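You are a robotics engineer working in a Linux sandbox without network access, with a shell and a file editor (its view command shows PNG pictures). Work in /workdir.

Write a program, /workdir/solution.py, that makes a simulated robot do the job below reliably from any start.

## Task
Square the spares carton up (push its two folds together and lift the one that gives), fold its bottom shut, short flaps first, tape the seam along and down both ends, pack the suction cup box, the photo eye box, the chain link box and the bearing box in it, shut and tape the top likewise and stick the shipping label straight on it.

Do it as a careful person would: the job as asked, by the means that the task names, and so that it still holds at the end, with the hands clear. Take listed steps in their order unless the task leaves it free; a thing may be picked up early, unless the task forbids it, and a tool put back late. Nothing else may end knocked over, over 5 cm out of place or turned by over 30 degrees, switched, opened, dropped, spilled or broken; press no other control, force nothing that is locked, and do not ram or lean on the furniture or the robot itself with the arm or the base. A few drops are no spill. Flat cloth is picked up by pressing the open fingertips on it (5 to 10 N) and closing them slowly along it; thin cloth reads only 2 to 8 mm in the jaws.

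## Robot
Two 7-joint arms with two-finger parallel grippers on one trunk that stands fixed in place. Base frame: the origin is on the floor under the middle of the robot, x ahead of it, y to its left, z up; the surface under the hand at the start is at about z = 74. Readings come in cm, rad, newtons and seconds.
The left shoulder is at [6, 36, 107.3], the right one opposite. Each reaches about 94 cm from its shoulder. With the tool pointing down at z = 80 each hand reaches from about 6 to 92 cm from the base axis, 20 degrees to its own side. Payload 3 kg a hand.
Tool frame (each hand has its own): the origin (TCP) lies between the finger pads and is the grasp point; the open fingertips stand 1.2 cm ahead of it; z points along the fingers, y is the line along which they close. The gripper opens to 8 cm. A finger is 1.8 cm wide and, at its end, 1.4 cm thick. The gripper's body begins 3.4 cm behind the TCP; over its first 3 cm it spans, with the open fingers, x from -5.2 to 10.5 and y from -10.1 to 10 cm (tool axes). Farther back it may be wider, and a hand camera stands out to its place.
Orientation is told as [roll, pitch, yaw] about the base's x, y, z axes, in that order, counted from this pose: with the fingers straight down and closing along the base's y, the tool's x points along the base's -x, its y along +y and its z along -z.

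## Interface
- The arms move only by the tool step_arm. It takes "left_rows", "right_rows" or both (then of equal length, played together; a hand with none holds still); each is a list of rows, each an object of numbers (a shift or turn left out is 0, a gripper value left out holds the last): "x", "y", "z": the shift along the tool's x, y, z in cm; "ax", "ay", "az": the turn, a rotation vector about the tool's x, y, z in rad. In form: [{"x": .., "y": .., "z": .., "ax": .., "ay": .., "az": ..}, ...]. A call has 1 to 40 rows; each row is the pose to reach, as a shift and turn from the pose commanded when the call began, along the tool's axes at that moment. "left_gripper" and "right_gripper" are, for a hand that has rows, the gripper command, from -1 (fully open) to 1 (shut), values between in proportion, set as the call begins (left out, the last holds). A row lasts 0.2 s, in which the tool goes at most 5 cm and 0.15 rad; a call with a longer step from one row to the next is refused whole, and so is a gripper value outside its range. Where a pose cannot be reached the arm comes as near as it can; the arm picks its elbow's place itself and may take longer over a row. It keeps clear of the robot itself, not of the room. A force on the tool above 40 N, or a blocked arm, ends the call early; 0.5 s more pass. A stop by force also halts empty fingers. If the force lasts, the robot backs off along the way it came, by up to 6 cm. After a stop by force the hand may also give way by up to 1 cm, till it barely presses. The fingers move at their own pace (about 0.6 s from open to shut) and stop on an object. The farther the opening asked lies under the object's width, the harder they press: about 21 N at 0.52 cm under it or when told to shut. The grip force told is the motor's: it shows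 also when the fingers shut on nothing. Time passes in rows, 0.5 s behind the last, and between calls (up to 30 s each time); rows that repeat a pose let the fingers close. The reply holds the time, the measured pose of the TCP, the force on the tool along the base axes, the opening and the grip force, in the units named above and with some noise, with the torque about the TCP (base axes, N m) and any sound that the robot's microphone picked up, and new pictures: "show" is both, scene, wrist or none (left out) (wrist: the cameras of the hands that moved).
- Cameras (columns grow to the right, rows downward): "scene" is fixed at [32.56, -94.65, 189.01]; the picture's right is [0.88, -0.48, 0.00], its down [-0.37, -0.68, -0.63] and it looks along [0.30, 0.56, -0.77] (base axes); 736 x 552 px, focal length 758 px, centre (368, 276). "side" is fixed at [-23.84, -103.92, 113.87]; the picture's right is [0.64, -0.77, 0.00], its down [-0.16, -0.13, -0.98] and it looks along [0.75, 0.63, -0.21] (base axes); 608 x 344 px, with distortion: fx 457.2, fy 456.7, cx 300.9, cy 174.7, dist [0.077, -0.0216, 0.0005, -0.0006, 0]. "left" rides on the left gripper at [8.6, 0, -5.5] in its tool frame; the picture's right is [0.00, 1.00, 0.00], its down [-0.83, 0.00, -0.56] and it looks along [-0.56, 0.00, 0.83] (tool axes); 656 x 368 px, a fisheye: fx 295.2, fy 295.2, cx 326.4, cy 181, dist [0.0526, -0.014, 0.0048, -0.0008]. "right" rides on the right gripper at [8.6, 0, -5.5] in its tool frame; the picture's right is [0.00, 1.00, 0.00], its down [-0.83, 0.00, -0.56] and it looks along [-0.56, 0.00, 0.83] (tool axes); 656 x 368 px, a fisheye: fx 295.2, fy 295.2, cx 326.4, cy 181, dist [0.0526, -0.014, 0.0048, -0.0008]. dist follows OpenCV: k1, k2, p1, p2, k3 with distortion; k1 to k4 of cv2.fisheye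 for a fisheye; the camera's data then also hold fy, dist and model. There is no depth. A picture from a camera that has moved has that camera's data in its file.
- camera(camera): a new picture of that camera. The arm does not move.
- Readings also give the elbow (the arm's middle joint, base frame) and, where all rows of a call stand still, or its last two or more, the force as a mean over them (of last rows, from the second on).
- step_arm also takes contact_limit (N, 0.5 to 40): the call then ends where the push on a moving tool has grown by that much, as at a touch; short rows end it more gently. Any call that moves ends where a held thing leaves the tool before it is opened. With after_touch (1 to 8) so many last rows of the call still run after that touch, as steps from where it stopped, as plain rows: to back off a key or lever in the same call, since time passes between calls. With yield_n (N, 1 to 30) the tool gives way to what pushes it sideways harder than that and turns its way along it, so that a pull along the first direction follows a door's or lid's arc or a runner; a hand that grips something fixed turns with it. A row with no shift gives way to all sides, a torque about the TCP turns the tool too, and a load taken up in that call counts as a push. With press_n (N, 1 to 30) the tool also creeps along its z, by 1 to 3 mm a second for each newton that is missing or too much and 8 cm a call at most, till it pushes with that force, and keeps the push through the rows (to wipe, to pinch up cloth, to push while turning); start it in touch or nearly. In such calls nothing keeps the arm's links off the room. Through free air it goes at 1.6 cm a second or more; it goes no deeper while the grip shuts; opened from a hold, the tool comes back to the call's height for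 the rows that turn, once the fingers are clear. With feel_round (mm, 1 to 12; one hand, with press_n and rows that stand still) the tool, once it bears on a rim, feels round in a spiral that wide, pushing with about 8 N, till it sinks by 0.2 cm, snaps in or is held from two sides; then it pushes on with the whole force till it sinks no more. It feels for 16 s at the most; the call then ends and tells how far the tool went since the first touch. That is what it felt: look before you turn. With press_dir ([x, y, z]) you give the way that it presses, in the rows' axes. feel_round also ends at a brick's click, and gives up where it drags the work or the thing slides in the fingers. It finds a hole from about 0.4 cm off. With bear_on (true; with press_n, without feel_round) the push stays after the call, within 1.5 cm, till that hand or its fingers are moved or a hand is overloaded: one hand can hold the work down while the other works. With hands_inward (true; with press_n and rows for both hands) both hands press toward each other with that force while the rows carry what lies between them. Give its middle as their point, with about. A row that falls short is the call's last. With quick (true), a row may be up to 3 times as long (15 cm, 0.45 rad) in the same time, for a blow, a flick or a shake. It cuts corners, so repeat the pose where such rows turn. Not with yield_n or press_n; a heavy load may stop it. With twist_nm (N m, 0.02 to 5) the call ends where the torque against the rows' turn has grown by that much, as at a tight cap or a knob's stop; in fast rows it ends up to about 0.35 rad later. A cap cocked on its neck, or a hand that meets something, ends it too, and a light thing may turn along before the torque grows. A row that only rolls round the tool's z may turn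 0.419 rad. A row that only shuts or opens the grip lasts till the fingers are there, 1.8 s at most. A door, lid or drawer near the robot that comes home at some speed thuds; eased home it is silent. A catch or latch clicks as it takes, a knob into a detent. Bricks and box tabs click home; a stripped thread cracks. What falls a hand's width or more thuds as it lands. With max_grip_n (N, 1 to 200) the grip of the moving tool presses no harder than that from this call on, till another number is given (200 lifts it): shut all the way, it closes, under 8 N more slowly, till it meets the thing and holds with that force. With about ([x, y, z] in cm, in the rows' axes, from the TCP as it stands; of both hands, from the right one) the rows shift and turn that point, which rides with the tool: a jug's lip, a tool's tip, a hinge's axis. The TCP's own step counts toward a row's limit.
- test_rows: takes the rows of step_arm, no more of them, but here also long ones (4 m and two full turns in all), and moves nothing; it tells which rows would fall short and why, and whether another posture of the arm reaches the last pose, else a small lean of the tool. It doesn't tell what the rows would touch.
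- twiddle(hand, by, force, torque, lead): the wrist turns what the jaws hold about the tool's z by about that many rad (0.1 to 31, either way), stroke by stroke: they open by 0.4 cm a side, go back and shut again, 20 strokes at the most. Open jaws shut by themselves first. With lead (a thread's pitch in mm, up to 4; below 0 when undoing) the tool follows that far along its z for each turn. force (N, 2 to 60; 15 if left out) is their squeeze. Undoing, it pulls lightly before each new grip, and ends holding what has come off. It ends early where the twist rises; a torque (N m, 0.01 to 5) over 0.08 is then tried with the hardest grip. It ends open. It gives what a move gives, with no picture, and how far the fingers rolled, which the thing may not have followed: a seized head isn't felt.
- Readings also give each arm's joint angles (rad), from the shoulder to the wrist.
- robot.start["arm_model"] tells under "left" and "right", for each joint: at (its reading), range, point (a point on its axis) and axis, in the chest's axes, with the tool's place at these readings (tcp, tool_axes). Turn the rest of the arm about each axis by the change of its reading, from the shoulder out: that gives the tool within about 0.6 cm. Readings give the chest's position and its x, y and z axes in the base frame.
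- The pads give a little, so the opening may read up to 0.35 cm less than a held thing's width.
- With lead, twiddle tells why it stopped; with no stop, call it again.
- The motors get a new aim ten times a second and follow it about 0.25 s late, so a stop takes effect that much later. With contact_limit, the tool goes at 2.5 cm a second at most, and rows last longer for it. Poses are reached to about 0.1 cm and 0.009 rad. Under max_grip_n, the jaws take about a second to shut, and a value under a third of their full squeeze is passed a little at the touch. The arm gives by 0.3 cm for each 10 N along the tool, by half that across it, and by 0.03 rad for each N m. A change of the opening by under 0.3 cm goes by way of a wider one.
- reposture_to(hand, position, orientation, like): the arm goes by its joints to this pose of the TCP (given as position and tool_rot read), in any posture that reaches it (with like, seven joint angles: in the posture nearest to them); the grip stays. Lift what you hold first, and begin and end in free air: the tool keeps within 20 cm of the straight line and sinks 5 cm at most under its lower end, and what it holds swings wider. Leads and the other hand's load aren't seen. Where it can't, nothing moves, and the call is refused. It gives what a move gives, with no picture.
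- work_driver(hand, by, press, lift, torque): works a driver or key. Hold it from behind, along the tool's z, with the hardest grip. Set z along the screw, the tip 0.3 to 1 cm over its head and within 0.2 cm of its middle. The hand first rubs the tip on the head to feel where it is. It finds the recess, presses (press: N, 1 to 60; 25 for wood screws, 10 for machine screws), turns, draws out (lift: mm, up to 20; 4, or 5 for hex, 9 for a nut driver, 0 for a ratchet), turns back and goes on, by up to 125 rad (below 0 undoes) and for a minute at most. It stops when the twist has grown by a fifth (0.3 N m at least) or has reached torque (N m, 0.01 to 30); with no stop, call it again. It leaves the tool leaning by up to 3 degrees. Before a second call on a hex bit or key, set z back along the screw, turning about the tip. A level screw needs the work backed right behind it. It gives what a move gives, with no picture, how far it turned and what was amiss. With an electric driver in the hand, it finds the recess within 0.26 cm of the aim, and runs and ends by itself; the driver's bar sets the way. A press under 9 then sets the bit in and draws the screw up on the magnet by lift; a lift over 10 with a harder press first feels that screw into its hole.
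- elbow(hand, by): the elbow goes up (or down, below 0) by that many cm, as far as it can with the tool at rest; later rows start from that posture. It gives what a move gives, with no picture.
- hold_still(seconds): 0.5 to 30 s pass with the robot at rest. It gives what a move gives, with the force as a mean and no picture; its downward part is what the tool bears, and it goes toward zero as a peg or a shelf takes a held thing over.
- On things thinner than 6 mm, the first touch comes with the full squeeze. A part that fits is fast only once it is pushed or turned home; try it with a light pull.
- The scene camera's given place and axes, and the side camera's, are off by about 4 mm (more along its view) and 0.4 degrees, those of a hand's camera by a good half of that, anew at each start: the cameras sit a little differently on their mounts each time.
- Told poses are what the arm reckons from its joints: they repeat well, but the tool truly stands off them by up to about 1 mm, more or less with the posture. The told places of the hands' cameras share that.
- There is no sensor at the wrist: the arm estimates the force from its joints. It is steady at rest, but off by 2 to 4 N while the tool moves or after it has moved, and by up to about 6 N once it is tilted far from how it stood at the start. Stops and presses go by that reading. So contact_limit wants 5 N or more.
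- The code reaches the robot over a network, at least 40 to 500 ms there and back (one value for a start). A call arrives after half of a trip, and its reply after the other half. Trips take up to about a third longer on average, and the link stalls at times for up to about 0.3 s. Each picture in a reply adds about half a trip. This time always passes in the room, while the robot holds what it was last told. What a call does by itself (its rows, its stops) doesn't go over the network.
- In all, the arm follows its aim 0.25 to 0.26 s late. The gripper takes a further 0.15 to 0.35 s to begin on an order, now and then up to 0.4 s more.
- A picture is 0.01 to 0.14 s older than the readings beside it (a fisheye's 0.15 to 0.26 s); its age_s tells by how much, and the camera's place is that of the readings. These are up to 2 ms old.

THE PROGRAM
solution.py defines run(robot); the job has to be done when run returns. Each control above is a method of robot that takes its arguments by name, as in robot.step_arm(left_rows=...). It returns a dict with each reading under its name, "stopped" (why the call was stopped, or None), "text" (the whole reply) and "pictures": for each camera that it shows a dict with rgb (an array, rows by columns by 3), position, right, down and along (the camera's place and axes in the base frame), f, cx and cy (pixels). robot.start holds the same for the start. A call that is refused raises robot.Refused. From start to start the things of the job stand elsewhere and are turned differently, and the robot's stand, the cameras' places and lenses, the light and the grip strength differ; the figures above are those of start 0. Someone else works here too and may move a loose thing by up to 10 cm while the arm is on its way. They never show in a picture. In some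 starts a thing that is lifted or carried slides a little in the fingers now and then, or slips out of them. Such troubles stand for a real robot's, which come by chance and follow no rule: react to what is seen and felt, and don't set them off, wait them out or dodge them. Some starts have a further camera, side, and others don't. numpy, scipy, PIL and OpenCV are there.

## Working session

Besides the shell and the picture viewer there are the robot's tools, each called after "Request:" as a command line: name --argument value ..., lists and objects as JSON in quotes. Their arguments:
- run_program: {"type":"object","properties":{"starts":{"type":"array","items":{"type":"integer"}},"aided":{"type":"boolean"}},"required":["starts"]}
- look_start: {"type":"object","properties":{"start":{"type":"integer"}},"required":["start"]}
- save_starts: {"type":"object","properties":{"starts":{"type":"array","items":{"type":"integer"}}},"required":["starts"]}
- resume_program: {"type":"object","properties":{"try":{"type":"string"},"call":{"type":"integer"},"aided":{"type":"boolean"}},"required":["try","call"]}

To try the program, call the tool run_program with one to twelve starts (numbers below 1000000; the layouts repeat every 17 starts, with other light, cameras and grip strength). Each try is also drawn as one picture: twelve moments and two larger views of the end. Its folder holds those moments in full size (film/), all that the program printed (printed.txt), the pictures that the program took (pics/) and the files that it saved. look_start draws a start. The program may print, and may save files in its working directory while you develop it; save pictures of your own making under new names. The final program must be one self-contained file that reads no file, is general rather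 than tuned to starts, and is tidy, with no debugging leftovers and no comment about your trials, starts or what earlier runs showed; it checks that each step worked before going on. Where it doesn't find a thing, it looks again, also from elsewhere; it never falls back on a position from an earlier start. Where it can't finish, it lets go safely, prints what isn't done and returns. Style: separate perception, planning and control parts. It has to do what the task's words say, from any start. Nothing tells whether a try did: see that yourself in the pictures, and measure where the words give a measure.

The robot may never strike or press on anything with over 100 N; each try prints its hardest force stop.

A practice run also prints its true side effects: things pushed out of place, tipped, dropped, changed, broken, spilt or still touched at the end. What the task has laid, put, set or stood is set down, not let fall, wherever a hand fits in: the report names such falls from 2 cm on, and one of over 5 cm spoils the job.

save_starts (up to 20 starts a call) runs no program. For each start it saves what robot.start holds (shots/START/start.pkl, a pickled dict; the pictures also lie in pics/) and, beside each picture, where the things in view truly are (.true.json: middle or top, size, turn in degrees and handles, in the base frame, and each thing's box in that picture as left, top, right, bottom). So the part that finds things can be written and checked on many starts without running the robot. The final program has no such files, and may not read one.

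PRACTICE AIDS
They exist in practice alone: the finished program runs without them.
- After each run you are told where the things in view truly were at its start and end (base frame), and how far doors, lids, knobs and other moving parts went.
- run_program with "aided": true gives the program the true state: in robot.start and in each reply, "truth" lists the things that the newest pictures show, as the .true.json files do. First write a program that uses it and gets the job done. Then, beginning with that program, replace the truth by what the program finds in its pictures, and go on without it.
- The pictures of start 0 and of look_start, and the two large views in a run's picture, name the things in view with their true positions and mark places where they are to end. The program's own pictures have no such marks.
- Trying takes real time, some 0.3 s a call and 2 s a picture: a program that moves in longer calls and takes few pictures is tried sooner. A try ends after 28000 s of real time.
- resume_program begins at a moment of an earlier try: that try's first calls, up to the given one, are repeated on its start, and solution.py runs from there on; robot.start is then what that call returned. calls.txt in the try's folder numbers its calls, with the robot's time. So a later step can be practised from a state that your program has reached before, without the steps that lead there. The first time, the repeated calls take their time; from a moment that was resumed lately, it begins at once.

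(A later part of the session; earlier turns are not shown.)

Request:
run_program --starts '[9,10,11,12,13,14,15,16]' --aided true

```text
start 9: the program ran to its end; ended at 14 s after 13 calls; force stops 0; side effects: none; picture: runs/031_start9/film.png
truly, at the start (base frame, cm): spares carton middle [67.6, -17.3, 74.2], turned -64.0 degrees; suction cup box middle [68.4, 23.1, 75.8], turned 84.0 degrees; spares carton inside top [63.6, -19.3, 81.8], turned -64.0 degrees; photo eye box middle [61.5, 21.6, 75.5], turned 85.0 degrees; chain link box middle [71.0, 8.3, 75.3], turned 150.0 degrees; bearing box middle [77.5, 23.3, 75.7], turned 38.0 degrees; shipping label middle [89.0, 14.4, 81.5], turned -87.0 degrees; spares carton back bottom flap middle [66.2, -34.7, 75.1], turned to 0.0 degrees (shut 90.0, open 0.0); spares carton front bottom flap middle [59.6, -21.2, 74.2], turned to 0.0 degrees (shut 90.0, open 0.0); spares carton right bottom flap middle [68.1, -37.6, 74.4], turned to -0.0 degrees (shut 90.0, open 0.0); spares carton left bottom flap middle [58.4, -17.9, 74.8], turned to 0.0 degrees (shut 90.0, open 0.0); spares carton back wall middle [74.2, -30.8, 75.1], turned to 178.0 degrees (shut 90.0, open 0.0); spares carton right wall middle [75.8, -33.9, 74.4], turned to 2.0 degrees (shut 90.0, open 0.0); spares carton left wall middle [66.1, -14.1, 74.8], turned to 2.0 degrees (shut 90.0, open 0.0); spares carton back top flap middle [82.2, -26.8, 75.1], turned to 0.0 degrees (shut 90.0, open 0.0); spares carton right top flap middle [83.4, -30.2, 74.4], turned to -0.0 degrees (shut 90.0, open 0.0)
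truly, at the end (base frame, cm): spares carton middle [67.6, -17.3, 74.2], turned -64.0 degrees; suction cup box middle [68.4, 23.1, 75.8], turned 84.0 degrees; spares carton inside top [63.6, -19.3, 81.8], turned -64.0 degrees; photo eye box middle [61.5, 21.6, 75.5], turned 85.0 degrees; chain link box middle [71.0, 8.3, 75.3], turned 150.0 degrees; bearing box middle [77.5, 23.3, 75.7], turned 38.0 degrees; shipping label middle [89.0, 14.4, 81.5], turned -87.0 degrees; label feeder middle [91.6, 14.5, 77.7], turned -87.0 degrees; red tape gun middle [85.7, -52.7, 76.9], turned -12.0 degrees; spares carton right wall middle [75.8, -33.9, 74.4], turned to 2.0 degrees (shut 90.0, open 0.0); spares carton right bottom flap middle [68.1, -37.6, 74.4], turned to -0.0 degrees (shut 90.0, open 0.0); spares carton back wall middle [74.2, -30.8, 75.1], turned to 178.0 degrees (shut 90.0, open 0.0); spares carton back bottom flap middle [66.2, -34.7, 75.1], turned to 0.0 degrees (shut 90.0, open 0.0); spares carton right top flap middle [83.4, -30.2, 74.4], turned to -0.0 degrees (shut 90.0, open 0.0); spares carton back top flap middle [82.2, -26.8, 75.1], turned to 0.0 degrees (shut 90.0, open 0.0); spares carton left top flap middle [73.7, -10.4, 74.8], turned to 0.0 degrees (shut 90.0, open 0.0)
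truly, parts that move: spares carton back bottom flap turns from 90 (shut) to 0 (open) degrees: 0 at the start, 0 to 0 on the way, 0 at the end; spares carton front bottom flap turns from 90 (shut) to 0 (open) degrees: 0 at the start, 0 to 0 on the way, 0 at the end; spares carton right bottom flap turns from 90 (shut) to 0 (open) degrees: -0 at the start, -0 to -0 on the way, -0 at the end; spares carton left bottom flap turns from 90 (shut) to 0 (open) degrees: 0 at the start, 0 to 0 on the way, 0 at the end; spares carton back wall turns from 90 (shut) to 0 (open) degrees: 178 at the start, 178 to 178 on the way, 178 at the end; spares carton right wall turns from 90 (shut) to 0 (open) degrees: 2 at the start, 2 to 2 on the way, 2 at the end; spares carton left wall turns from 90 (shut) to 0 (open) degrees: 2 at the start, 2 to 2 on the way, 2 at the end; spares carton back top flap turns from 90 (shut) to 0 (open) degrees: 0 at the start, 0 to 0 on the way, 0 at the end
GRIP 25.7 25.6

start 10: the program ran to its end; ended at 17 s after 13 calls; force stops 0; side effects: none; picture: runs/031_start10/film.png
truly, at the start (base frame, cm): spares carton middle [69.0, -26.5, 74.2], turned -84.0 degrees; suction cup box middle [70.6, -3.1, 75.8], turned -108.0 degrees; spares carton inside top [64.6, -27.0, 81.8], turned -84.0 degrees; photo eye box middle [73.4, 20.1, 75.5], turned -110.0 degrees; chain link box middle [91.0, -12.3, 75.3], turned 51.0 degrees; bearing box middle [58.4, -9.2, 75.7], turned -30.0 degrees; shipping label middle [89.5, 3.2, 81.5], turned -117.0 degrees; spares carton front bottom flap middle [60.2, -27.4, 74.2], turned to 0.0 degrees (shut 90.0, open 0.0); spares carton left bottom flap middle [60.2, -23.9, 74.8], turned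 to 0.0 degrees (shut 90.0, open 0.0); spares carton back bottom flap middle [61.8, -42.3, 75.1], turned to 0.0 degrees (shut 90.0, open 0.0); spares carton right bottom flap middle [62.5, -45.8, 74.4], turned to -0.0 degrees (shut 90.0, open 0.0); spares carton left wall middle [68.7, -23.0, 74.8], turned to 2.0 degrees (shut 90.0, open 0.0); spares carton back wall middle [70.6, -41.4, 75.1], turned to 178.0 degrees (shut 90.0, open 0.0); spares carton left top flap middle [77.1, -22.1, 74.8], turned to 0.0 degrees (shut 90.0, open 0.0); spares carton front top flap middle [77.9, -25.5, 74.2], turned to 0.0 degrees (shut 90.0, open 0.0); spares carton back top flap middle [79.5, -40.4, 75.1], turned to 0.0 degrees (shut 90.0, open 0.0)
truly, at the end (base frame, cm): spares carton middle [69.0, -26.5, 74.2], turned -84.0 degrees; suction cup box middle [70.6, -3.1, 75.8], turned -108.0 degrees; spares carton inside top [64.6, -27.0, 81.8], turned -84.0 degrees; photo eye box middle [73.4, 20.1, 75.5], turned -110.0 degrees; chain link box middle [91.0, -12.3, 75.3], turned 51.0 degrees; bearing box middle [58.4, -9.2, 75.7], turned -30.0 degrees; shipping label middle [89.5, 3.2, 81.5], turned -117.0 degrees; label feeder middle [91.9, 2.1, 77.7], turned -117.0 degrees; red tape gun middle [78.6, -64.9, 76.9], turned 8.0 degrees; spares carton right wall middle [71.0, -44.9, 74.4], turned to 2.0 degrees (shut 90.0, open 0.0); spares carton right top flap middle [79.4, -44.0, 74.4], turned to -0.0 degrees (shut 90.0, open 0.0); spares carton right bottom flap middle [62.5, -45.8, 74.4], turned to -0.0 degrees (shut 90.0, open 0.0); spares carton back wall middle [70.6, -41.4, 75.1], turned to 178.0 degrees (shut 90.0, open 0.0); spares carton back top flap middle [79.5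, -40.4, 75.1], turned to 0.0 degrees (shut 90.0, open 0.0); spares carton back bottom flap middle [61.8, -42.3, 75.1], turned to 0.0 degrees (shut 90.0, open 0.0); spares carton left top flap middle [77.1, -22.1, 74.8], turned to 0.0 degrees (shut 90.0, open 0.0)
truly, parts that move: spares carton front bottom flap turns from 90 (shut) to 0 (open) degrees: 0 at the start, 0 to 0 on the way, 0 at the end; spares carton left bottom flap turns from 90 (shut) to 0 (open) degrees: 0 at the start, 0 to 0 on the way, 0 at the end; spares carton back bottom flap turns from 90 (shut) to 0 (open) degrees: 0 at the start, 0 to 0 on the way, 0 at the end; spares carton right bottom flap turns from 90 (shut) to 0 (open) degrees: -0 at the start, -0 to -0 on the way, -0 at the end; spares carton left wall turns from 90 (shut) to 0 (open) degrees: 2 at the start, 2 to 2 on the way, 2 at the end; spares carton back wall turns from 90 (shut) to 0 (open) degrees: 178 at the start, 178 to 178 on the way, 178 at the end; spares carton left top flap turns from 90 (shut) to 0 (open) degrees: 0 at the start, 0 to 0 on the way, 0 at the end; spares carton front top flap turns from 90 (shut) to 0 (open) degrees: 0 at the start, 0 to 0 on the way, 0 at the end
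GRIP 32.3 32.6

start 11: the program ran to its end; ended at 13 s after 13 calls; force stops 0; side effects: none; picture: runs/031_start11/film.png
truly, at the start (base frame, cm): spares carton middle [65.8, -13.3, 74.2], turned -81.0 degrees; suction cup box middle [63.2, 10.0, 75.8], turned 8.0 degrees; spares carton inside top [61.4, -14.0, 81.8], turned -81.0 degrees; photo eye box middle [76.2, 8.7, 75.5], turned 68.0 degrees; chain link box middle [61.4, 20.9, 75.3], turned 42.0 degrees; bearing box middle [90.1, -10.8, 75.7], turned 54.0 degrees; shipping label middle [88.7, 12.9, 81.5], turned -115.0 degrees; spares carton back bottom flap middle [59.4, -29.5, 75.1], turned to 0.0 degrees (shut 90.0, open 0.0); spares carton right bottom flap middle [60.3, -32.9, 74.4], turned to -0.0 degrees (shut 90.0, open 0.0); spares carton back wall middle [68.1, -28.1, 75.1], turned to 178.0 degrees (shut 90.0, open 0.0); spares carton right wall middle [68.7, -31.5, 74.4], turned to 2.0 degrees (shut 90.0, open 0.0); spares carton front bottom flap middle [57.0, -14.6, 74.2], turned to 0.0 degrees (shut 90.0, open 0.0); spares carton back top flap middle [76.9, -26.7, 75.1], turned to 0.0 degrees (shut 90.0, open 0.0); spares carton right top flap middle [77.1, -30.2, 74.4], turned to -0.0 degrees (shut 90.0, open 0.0); spares carton left bottom flap middle [56.9, -11.1, 74.8], turned to 0.0 degrees (shut 90.0, open 0.0); spares carton left wall middle [65.2, -9.8, 74.8], turned to 2.0 degrees (shut 90.0, open 0.0)
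truly, at the end (base frame, cm): spares carton middle [65.8, -13.3, 74.2], turned -81.0 degrees; suction cup box middle [63.2, 10.0, 75.8], turned 8.0 degrees; spares carton inside top [61.4, -14.0, 81.8], turned -81.0 degrees; photo eye box middle [76.2, 8.7, 75.5], turned 68.0 degrees; chain link box middle [61.4, 20.9, 75.3], turned 42.0 degrees; bearing box middle [90.1, -10.8, 75.7], turned 54.0 degrees; shipping label middle [88.7, 12.9, 81.5], turned -115.0 degrees; label feeder middle [91.0, 11.8, 77.7], turned -115.0 degrees; red tape gun middle [86.3, -56.2, 76.9], turned 4.0 degrees; spares carton left top flap middle [73.6, -8.5, 74.8], turned to 0.0 degrees (shut 90.0, open 0.0); spares carton right top flap middle [77.1, -30.2, 74.4], turned to -0.0 degrees (shut 90.0, open 0.0); spares carton right wall middle [68.7, -31.5, 74.4], turned to 2.0 degrees (shut 90.0, open 0.0); spares carton front top flap middle [74.6, -11.9, 74.2], turned to 0.0 degrees (shut 90.0, open 0.0); spares carton back top flap middle [76.9, -26.7, 75.1], turned to 0.0 degrees (shut 90.0, open 0.0); spares carton left wall middle [65.2, -9.8, 74.8], turned to 2.0 degrees (shut 90.0, open 0.0); spares carton back wall middle [68.1, -28.1, 75.1], turned to 178.0 degrees (shut 90.0, open 0.0)
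truly, parts that move: spares carton back bottom flap turns from 90 (shut) to 0 (open) degrees: 0 at the start, 0 to 0 on the way, 0 at the end; spares carton right bottom flap turns from 90 (shut) to 0 (open) degrees: -0 at the start, -0 to -0 on the way, -0 at the end; spares carton back wall turns from 90 (shut) to 0 (open) degrees: 178 at the start, 178 to 178 on the way, 178 at the end; spares carton right wall turns from 90 (shut) to 0 (open) degrees: 2 at the start, 2 to 2 on the way, 2 at the end; spares carton front bottom flap turns from 90 (shut) to 0 (open) degrees: 0 at the start, 0 to 0 on the way, 0 at the end; spares carton back top flap turns from 90 (shut) to 0 (open) degrees: 0 at the start, 0 to 0 on the way, 0 at the end; spares carton right top flap turns from 90 (shut) to 0 (open) degrees: -0 at the start, -0 to -0 on the way, -0 at the end; spares carton left bottom flap turns from 90 (shut) to 0 (open) degrees: 0 at the start, 0 to 0 on the way, 0 at the end
GRIP 17.3 16.8

start 12: the program ran to its end; ended at 13 s after 13 calls; force stops 0; side effects: none; picture: runs/031_start12/film.png
truly, at the start (base frame, cm): spares carton middle [69.3, -21.0, 74.2], turned -80.0 degrees; suction cup box middle [65.7, -3.1, 75.8], turned -90.0 degrees; spares carton inside top [64.9, -21.7, 81.8], turned -80.0 degrees; photo eye box middle [78.6, 3.0, 75.5], turned -105.0 degrees; chain link box middle [69.3, 21.4, 75.3], turned 32.0 degrees; bearing box middle [69.9, 12.5, 75.7], turned -33.0 degrees; shipping label middle [88.7, 11.7, 81.5], turned -107.0 degrees; spares carton back bottom flap middle [63.1, -37.2, 75.1], turned to 0.0 degrees (shut 90.0, open 0.0); spares carton front bottom flap middle [60.6, -22.5, 74.2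], turned to 0.0 degrees (shut 90.0, open 0.0); spares carton left bottom flap middle [60.4, -18.9, 74.8], turned to 0.0 degrees (shut 90.0, open 0.0); spares carton right bottom flap middle [64.0, -40.6, 74.4], turned to -0.0 degrees (shut 90.0, open 0.0); spares carton back wall middle [71.8, -35.8, 75.1], turned to 178.0 degrees (shut 90.0, open 0.0); spares carton left wall middle [68.8, -17.5, 74.8], turned to 2.0 degrees (shut 90.0, open 0.0); spares carton right wall middle [72.4, -39.3, 74.4], turned to 2.0 degrees (shut 90.0, open 0.0); spares carton back top flap middle [80.6, -34.3, 75.1], turned to 0.0 degrees (shut 90.0, open 0.0); spares carton left top flap middle [77.1, -16.1, 74.8], turned to 0.0 degrees (shut 90.0, open 0.0)
truly, at the end (base frame, cm): spares carton middle [69.3, -21.0, 74.2], turned -80.0 degrees; suction cup box middle [65.7, -3.1, 75.8], turned -90.0 degrees; spares carton inside top [64.9, -21.7, 81.8], turned -80.0 degrees; photo eye box middle [78.6, 3.0, 75.5], turned -105.0 degrees; chain link box middle [69.3, 21.4, 75.3], turned 32.0 degrees; bearing box middle [69.9, 12.5, 75.7], turned -33.0 degrees; shipping label middle [88.7, 11.7, 81.5], turned -107.0 degrees; label feeder middle [91.2, 10.9, 77.7], turned -107.0 degrees; red tape gun middle [86.3, -57.2, 76.9], turned 34.0 degrees; spares carton right top flap middle [80.8, -37.8, 74.4], turned to -0.0 degrees (shut 90.0, open 0.0); spares carton right wall middle [72.4, -39.3, 74.4], turned to 2.0 degrees (shut 90.0, open 0.0); spares carton back top flap middle [80.6, -34.3, 75.1], turned to 0.0 degrees (shut 90.0, open 0.0); spares carton back wall middle [71.8, -35.8, 75.1], turned to 178.0 degrees (shut 90.0, open 0.0); spares carton right bottom flap middle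 [64.0, -40.6, 74.4], turned to -0.0 degrees (shut 90.0, open 0.0); spares carton back bottom flap middle [63.1, -37.2, 75.1], turned to 0.0 degrees (shut 90.0, open 0.0); spares carton left top flap middle [77.1, -16.1, 74.8], turned to 0.0 degrees (shut 90.0, open 0.0)
truly, parts that move: spares carton back bottom flap turns from 90 (shut) to 0 (open) degrees: 0 at the start, 0 to 0 on the way, 0 at the end; spares carton front bottom flap turns from 90 (shut) to 0 (open) degrees: 0 at the start, 0 to 0 on the way, 0 at the end; spares carton left bottom flap turns from 90 (shut) to 0 (open) degrees: 0 at the start, 0 to 0 on the way, 0 at the end; spares carton right bottom flap turns from 90 (shut) to 0 (open) degrees: -0 at the start, -0 to -0 on the way, -0 at the end; spares carton back wall turns from 90 (shut) to 0 (open) degrees: 178 at the start, 178 to 178 on the way, 178 at the end; spares carton left wall turns from 90 (shut) to 0 (open) degrees: 2 at the start, 2 to 2 on the way, 2 at the end; spares carton right wall turns from 90 (shut) to 0 (open) degrees: 2 at the start, 2 to 2 on the way, 2 at the end; spares carton back top flap turns from 90 (shut) to 0 (open) degrees: 0 at the start, 0 to 0 on the way, 0 at the end
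GRIP 25.7 27.5

start 13: the program ran to its end; ended at 16 s after 13 calls; force stops 0; side effects: none; picture: runs/031_start13/film.png
truly, at the start (base frame, cm): spares carton middle [75.5, -31.9, 74.2], turned -86.0 degrees; suction cup box middle [75.0, -8.4, 75.8], turned 171.0 degrees; spares carton inside top [71.0, -32.2, 81.8], turned -86.0 degrees; photo eye box middle [72.3, 12.6, 75.5], turned -175.0 degrees; chain link box middle [65.0, 3.4, 75.3], turned 175.0 degrees; bearing box middle [65.3, -7.4, 75.7], turned 134.0 degrees; shipping label middle [87.2, 1.8, 81.5], turned -77.0 degrees; spares carton left bottom flap middle [66.8, -29.0, 74.8], turned to 0.0 degrees (shut 90.0, open 0.0); spares carton front bottom flap middle [66.6, -32.5, 74.2], turned to 0.0 degrees (shut 90.0, open 0.0); spares carton back bottom flap middle [67.6, -47.5, 75.1], turned to 0.0 degrees (shut 90.0, open 0.0); spares carton right bottom flap middle [68.2, -50.9, 74.4], turned to -0.0 degrees (shut 90.0, open 0.0); spares carton left wall middle [75.2, -28.4, 74.8], turned to 2.0 degrees (shut 90.0, open 0.0); spares carton back wall middle [76.4, -46.9, 75.1], turned to 178.0 degrees (shut 90.0, open 0.0)
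truly, at the end (base frame, cm): spares carton middle [75.5, -31.9, 74.2], turned -86.0 degrees; suction cup box middle [75.0, -8.4, 75.8], turned 171.0 degrees; spares carton inside top [71.0, -32.2, 81.8], turned -86.0 degrees; photo eye box middle [72.3, 12.6, 75.5], turned -175.0 degrees; chain link box middle [65.0, 3.4, 75.3], turned 175.0 degrees; bearing box middle [65.3, -7.4, 75.7], turned 134.0 degrees; shipping label middle [87.2, 1.8, 81.5], turned -77.0 degrees; label feeder middle [89.8, 2.4, 77.7], turned -77.0 degrees; red tape gun middle [79.6, -64.8, 76.9], turned 10.0 degrees; spares carton right wall middle [76.7, -50.4, 74.4], turned to 2.0 degrees (shut 90.0, open 0.0); spares carton right bottom flap middle [68.2, -50.9, 74.4], turned to -0.0 degrees (shut 90.0, open 0.0); spares carton back wall middle [76.4, -46.9, 75.1], turned to 178.0 degrees (shut 90.0, open 0.0); spares carton back bottom flap middle [67.6, -47.5, 75.1], turned to 0.0 degrees (shut 90.0, open 0.0); spares carton back top flap middle [85.3, -46.3, 75.1], turned to 0.0 degrees (shut 90.0, open 0.0); spares carton left top flap middle [83.7, -27.9, 74.8], turned to 0.0 degrees (shut 90.0, open 0.0); spares carton front bottom flap middle [66.6, -32.5, 74.2], turned to 0.0 degrees (shut 90.0, open 0.0)
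truly, parts that move: spares carton left bottom flap turns from 90 (shut) to 0 (open) degrees: 0 at the start, 0 to 0 on the way, 0 at the end; spares carton front bottom flap turns from 90 (shut) to 0 (open) degrees: 0 at the start, 0 to 0 on the way, 0 at the end; spares carton back bottom flap turns from 90 (shut) to 0 (open) degrees: 0 at the start, 0 to 0 on the way, 0 at the end; spares carton right bottom flap turns from 90 (shut) to 0 (open) degrees: -0 at the start, -0 to -0 on the way, -0 at the end; spares carton left wall turns from 90 (shut) to 0 (open) degrees: 2 at the start, 2 to 2 on the way, 2 at the end; spares carton back wall turns from 90 (shut) to 0 (open) degrees: 178 at the start, 178 to 178 on the way, 178 at the end; spares carton right wall turns from 90 (shut) to 0 (open) degrees: 2 at the start, 2 to 2 on the way, 2 at the end; spares carton left top flap turns from 90 (shut) to 0 (open) degrees: 0 at the start, 0 to 0 on the way, 0 at the end
GRIP 23.4 25.3

start 14: the program ran to its end; ended at 16 s after 13 calls; force stops 0; side effects: none; picture: runs/031_start14/film.png
truly, at the start (base frame, cm): spares carton middle [69.1, -33.9, 74.2], turned -76.0 degrees; suction cup box middle [72.3, 6.8, 75.8], turned 14.0 degrees; spares carton inside top [64.8, -35.0, 81.8], turned -76.0 degrees; photo eye box middle [66.6, -3.7, 75.5], turned -66.0 degrees; chain link box middle [65.8, 14.9, 75.3], turned 3.0 degrees; bearing box middle [68.0, -14.0, 75.7], turned -126.0 degrees; shipping label middle [77.9, -5.8, 81.5], turned -94.0 degrees; label feeder middle [80.5, -6.0, 77.7], turned -94.0 degrees; spares carton left bottom flap middle [60.0, -32.6, 74.8], turned to 0.0 degrees (shut 90.0, open 0.0); spares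 carton front bottom flap middle [60.5, -36.1, 74.2], turned to 0.0 degrees (shut 90.0, open 0.0); spares carton left wall middle [68.2, -30.5, 74.8], turned to 2.0 degrees (shut 90.0, open 0.0); spares carton back bottom flap middle [64.2, -50.6, 75.1], turned to 0.0 degrees (shut 90.0, open 0.0); spares carton right bottom flap middle [65.5, -53.9, 74.4], turned to -0.0 degrees (shut 90.0, open 0.0); spares carton back wall middle [72.8, -48.4, 75.1], turned to 178.0 degrees (shut 90.0, open 0.0); spares carton left top flap middle [76.4, -28.4, 74.8], turned to 0.0 degrees (shut 90.0, open 0.0)
truly, at the end (base frame, cm): spares carton middle [69.1, -33.9, 74.2], turned -76.0 degrees; suction cup box middle [72.3, 6.8, 75.8], turned 14.0 degrees; spares carton inside top [64.8, -35.0, 81.8], turned -76.0 degrees; photo eye box middle [66.6, -3.7, 75.5], turned -66.0 degrees; chain link box middle [65.8, 14.9, 75.3], turned 3.0 degrees; bearing box middle [68.0, -14.0, 75.7], turned -126.0 degrees; shipping label middle [77.9, -5.8, 81.5], turned -94.0 degrees; label feeder middle [80.5, -6.0, 77.7], turned -94.0 degrees; red tape gun middle [83.8, -64.1, 76.9], turned 7.0 degrees; spares carton right wall middle [73.7, -51.8, 74.4], turned to 2.0 degrees (shut 90.0, open 0.0); spares carton right top flap middle [81.9, -49.7, 74.4], turned to -0.0 degrees (shut 90.0, open 0.0); spares carton back wall middle [72.8, -48.4, 75.1], turned to 178.0 degrees (shut 90.0, open 0.0); spares carton right bottom flap middle [65.5, -53.9, 74.4], turned to -0.0 degrees (shut 90.0, open 0.0); spares carton back top flap middle [81.4, -46.2, 75.1], turned to 0.0 degrees (shut 90.0, open 0.0); spares carton back bottom flap middle [64.2, -50.6, 75.1], turned to 0.0 degrees (shut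 90.0, open 0.0); spares carton left top flap middle [76.4, -28.4, 74.8], turned to 0.0 degrees (shut 90.0, open 0.0)
truly, parts that move: spares carton left bottom flap turns from 90 (shut) to 0 (open) degrees: 0 at the start, 0 to 0 on the way, 0 at the end; spares carton front bottom flap turns from 90 (shut) to 0 (open) degrees: 0 at the start, 0 to 0 on the way, 0 at the end; spares carton left wall turns from 90 (shut) to 0 (open) degrees: 2 at the start, 2 to 2 on the way, 2 at the end; spares carton back bottom flap turns from 90 (shut) to 0 (open) degrees: 0 at the start, 0 to 0 on the way, 0 at the end; spares carton right bottom flap turns from 90 (shut) to 0 (open) degrees: -0 at the start, -0 to -0 on the way, -0 at the end; spares carton back wall turns from 90 (shut) to 0 (open) degrees: 178 at the start, 178 to 178 on the way, 178 at the end; spares carton left top flap turns from 90 (shut) to 0 (open) degrees: 0 at the start, 0 to 0 on the way, 0 at the end; spares carton right wall turns from 90 (shut) to 0 (open) degrees: 2 at the start, 2 to 2 on the way, 2 at the end
GRIP 18.6 28.5

start 15: the program ran to its end; ended at 19 s after 13 calls; force stops 0; side effects: none; picture: runs/031_start15/film.png
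truly, at the start (base frame, cm): spares carton middle [72.5, -34.5, 74.2], turned -90.0 degrees; suction cup box middle [61.5, -14.0, 75.8], turned -87.0 degrees; spares carton inside top [68.0, -34.5, 81.8], turned -90.0 degrees; photo eye box middle [77.0, -3.1, 75.5], turned 131.0 degrees; chain link box middle [90.2, -25.6, 75.3], turned -20.0 degrees; bearing box middle [76.6, -16.6, 75.7], turned 97.0 degrees; shipping label middle [86.5, -9.0, 81.5], turned -90.0 degrees; spares carton back bottom flap middle [63.6, -49.5, 75.1], turned to 0.0 degrees (shut 90.0, open 0.0); spares carton right bottom flap middle [64.0, -53.0, 74.4], turned to -0.0 degrees (shut 90.0, open 0.0); spares carton front bottom flap middle [63.6, -34.5, 74.2], turned to 0.0 degrees (shut 90.0, open 0.0); spares carton left bottom flap middle [64.0, -31.0, 74.8], turned to 0.0 degrees (shut 90.0, open 0.0); spares carton back wall middle [72.5, -49.5, 75.1], turned to 178.0 degrees (shut 90.0, open 0.0); label feeder middle [89.1, -9.0, 77.7], turned -90.0 degrees; spares carton right wall middle [72.5, -53.0, 74.4], turned to 2.0 degrees (shut 90.0, open 0.0); spares carton left wall middle [72.5, -31.0, 74.8], turned to 2.0 degrees (shut 90.0, open 0.0)
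truly, at the end (base frame, cm): spares carton middle [72.5, -34.5, 74.2], turned -90.0 degrees; suction cup box middle [61.5, -14.0, 75.8], turned -87.0 degrees; spares carton inside top [68.0, -34.5, 81.8], turned -90.0 degrees; photo eye box middle [77.0, -3.1, 75.5], turned 131.0 degrees; chain link box middle [90.2, -25.6, 75.3], turned -20.0 degrees; bearing box middle [76.6, -16.6, 75.7], turned 97.0 degrees; shipping label middle [86.5, -9.0, 81.5], turned -90.0 degrees; label feeder middle [89.1, -9.0, 77.7], turned -90.0 degrees; red tape gun middle [75.4, -75.6, 76.9], turned 10.0 degrees; spares carton right wall middle [72.5, -53.0, 74.4], turned to 2.0 degrees (shut 90.0, open 0.0); spares carton right bottom flap middle [64.0, -53.0, 74.4], turned to -0.0 degrees (shut 90.0, open 0.0); spares carton right top flap middle [81.0, -53.0, 74.4], turned to -0.0 degrees (shut 90.0, open 0.0); spares carton left top flap middle [81.0, -31.0, 74.8], turned to 0.0 degrees (shut 90.0, open 0.0); spares carton back wall middle [72.5, -49.5, 75.1], turned to 178.0 degrees (shut 90.0, open 0.0); spares carton left wall middle [72.5, -31.0, 74.8], turned to 2.0 degrees (shut 90.0, open 0.0); spares carton back bottom flap middle [63.6, -49.5, 75.1], turned to 0.0 degrees (shut 90.0, open 0.0)
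truly, parts that move: spares carton back bottom flap turns from 90 (shut) to 0 (open) degrees: 0 at the start, 0 to 0 on the way, 0 at the end; spares carton right bottom flap turns from 90 (shut) to 0 (open) degrees: -0 at the start, -0 to -0 on the way, -0 at the end; spares carton front bottom flap turns from 90 (shut) to 0 (open) degrees: 0 at the start, 0 to 0 on the way, 0 at the end; spares carton left bottom flap turns from 90 (shut) to 0 (open) degrees: 0 at the start, 0 to 0 on the way, 0 at the end; spares carton back wall turns from 90 (shut) to 0 (open) degrees: 178 at the start, 178 to 178 on the way, 178 at the end; spares carton right wall turns from 90 (shut) to 0 (open) degrees: 2 at the start, 2 to 2 on the way, 2 at the end; spares carton left wall turns from 90 (shut) to 0 (open) degrees: 2 at the start, 2 to 2 on the way, 2 at the end; spares carton right top flap turns from 90 (shut) to 0 (open) degrees: -0 at the start, -0 to -0 on the way, -0 at the end
GRIP 25.5 27.0

start 16: the program ran to its end; ended at 17 s after 13 calls; force stops 0; side effects: none; picture: runs/031_start16/film.png
truly, at the start (base frame, cm): spares carton middle [70.6, -14.9, 74.2], turned -71.0 degrees; suction cup box middle [63.6, 6.4, 75.8], turned 101.0 degrees; spares carton inside top [66.4, -16.3, 81.8], turned -71.0 degrees; photo eye box middle [74.2, 13.7, 75.5], turned -53.0 degrees; chain link box middle [85.7, 22.3, 75.3], turned 9.0 degrees; bearing box middle [76.6, 32.5, 75.7], turned -7.0 degrees; shipping label middle [89.5, 8.7, 81.5], turned -121.0 degrees; spares carton left bottom flap middle [61.5, -14.3, 74.8], turned to 0.0 degrees (shut 90.0, open 0.0); spares carton front bottom flap middle [62.2, -17.7, 74.2], turned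 to 0.0 degrees (shut 90.0, open 0.0); spares carton left wall middle [69.5, -11.6, 74.8], turned to 2.0 degrees (shut 90.0, open 0.0); spares carton back bottom flap middle [67.0, -31.9, 75.1], turned to 0.0 degrees (shut 90.0, open 0.0); spares carton back wall middle [75.4, -29.1, 75.1], turned to 178.0 degrees (shut 90.0, open 0.0); spares carton right bottom flap middle [68.5, -35.1, 74.4], turned to -0.0 degrees (shut 90.0, open 0.0); spares carton left top flap middle [77.5, -8.8, 74.8], turned to 0.0 degrees (shut 90.0, open 0.0); spares carton front top flap middle [79.0, -12.0, 74.2], turned to 0.0 degrees (shut 90.0, open 0.0); spares carton right wall middle [76.6, -32.4, 74.4], turned to 2.0 degrees (shut 90.0, open 0.0)
truly, at the end (base frame, cm): spares carton middle [70.6, -14.9, 74.2], turned -71.0 degrees; suction cup box middle [63.6, 6.4, 75.8], turned 101.0 degrees; spares carton inside top [66.4, -16.3, 81.8], turned -71.0 degrees; photo eye box middle [74.2, 13.7, 75.5], turned -53.0 degrees; chain link box middle [85.7, 22.3, 75.3], turned 9.0 degrees; bearing box middle [76.6, 32.5, 75.7], turned -7.0 degrees; shipping label middle [89.5, 8.7, 81.5], turned -121.0 degrees; label feeder middle [91.8, 7.4, 77.7], turned -121.0 degrees; red tape gun middle [84.3, -57.9, 76.9], turned 34.0 degrees; spares carton left top flap middle [77.5, -8.8, 74.8], turned to 0.0 degrees (shut 90.0, open 0.0); spares carton front top flap middle [79.0, -12.0, 74.2], turned to 0.0 degrees (shut 90.0, open 0.0); spares carton right bottom flap middle [68.5, -35.1, 74.4], turned to -0.0 degrees (shut 90.0, open 0.0); spares carton right wall middle [76.6, -32.4, 74.4], turned to 2.0 degrees (shut 90.0, open 0.0); spares carton left wall middle [69.5, -11.6, 74.8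], turned to 2.0 degrees (shut 90.0, open 0.0); spares carton back bottom flap middle [67.0, -31.9, 75.1], turned to 0.0 degrees (shut 90.0, open 0.0); spares carton back wall middle [75.4, -29.1, 75.1], turned to 178.0 degrees (shut 90.0, open 0.0)
truly, parts that move: spares carton left bottom flap turns from 90 (shut) to 0 (open) degrees: 0 at the start, 0 to 0 on the way, 0 at the end; spares carton front bottom flap turns from 90 (shut) to 0 (open) degrees: 0 at the start, 0 to 0 on the way, 0 at the end; spares carton left wall turns from 90 (shut) to 0 (open) degrees: 2 at the start, 2 to 2 on the way, 2 at the end; spares carton back bottom flap turns from 90 (shut) to 0 (open) degrees: 0 at the start, 0 to 0 on the way, 0 at the end; spares carton back wall turns from 90 (shut) to 0 (open) degrees: 178 at the start, 178 to 178 on the way, 178 at the end; spares carton right bottom flap turns from 90 (shut) to 0 (open) degrees: -0 at the start, -0 to -0 on the way, -0 at the end; spares carton left top flap turns from 90 (shut) to 0 (open) degrees: 0 at the start, 0 to 0 on the way, 0 at the end; spares carton front top flap turns from 90 (shut) to 0 (open) degrees: 0 at the start, 0 to 0 on the way, 0 at the end
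GRIP 28.3 31.0
```

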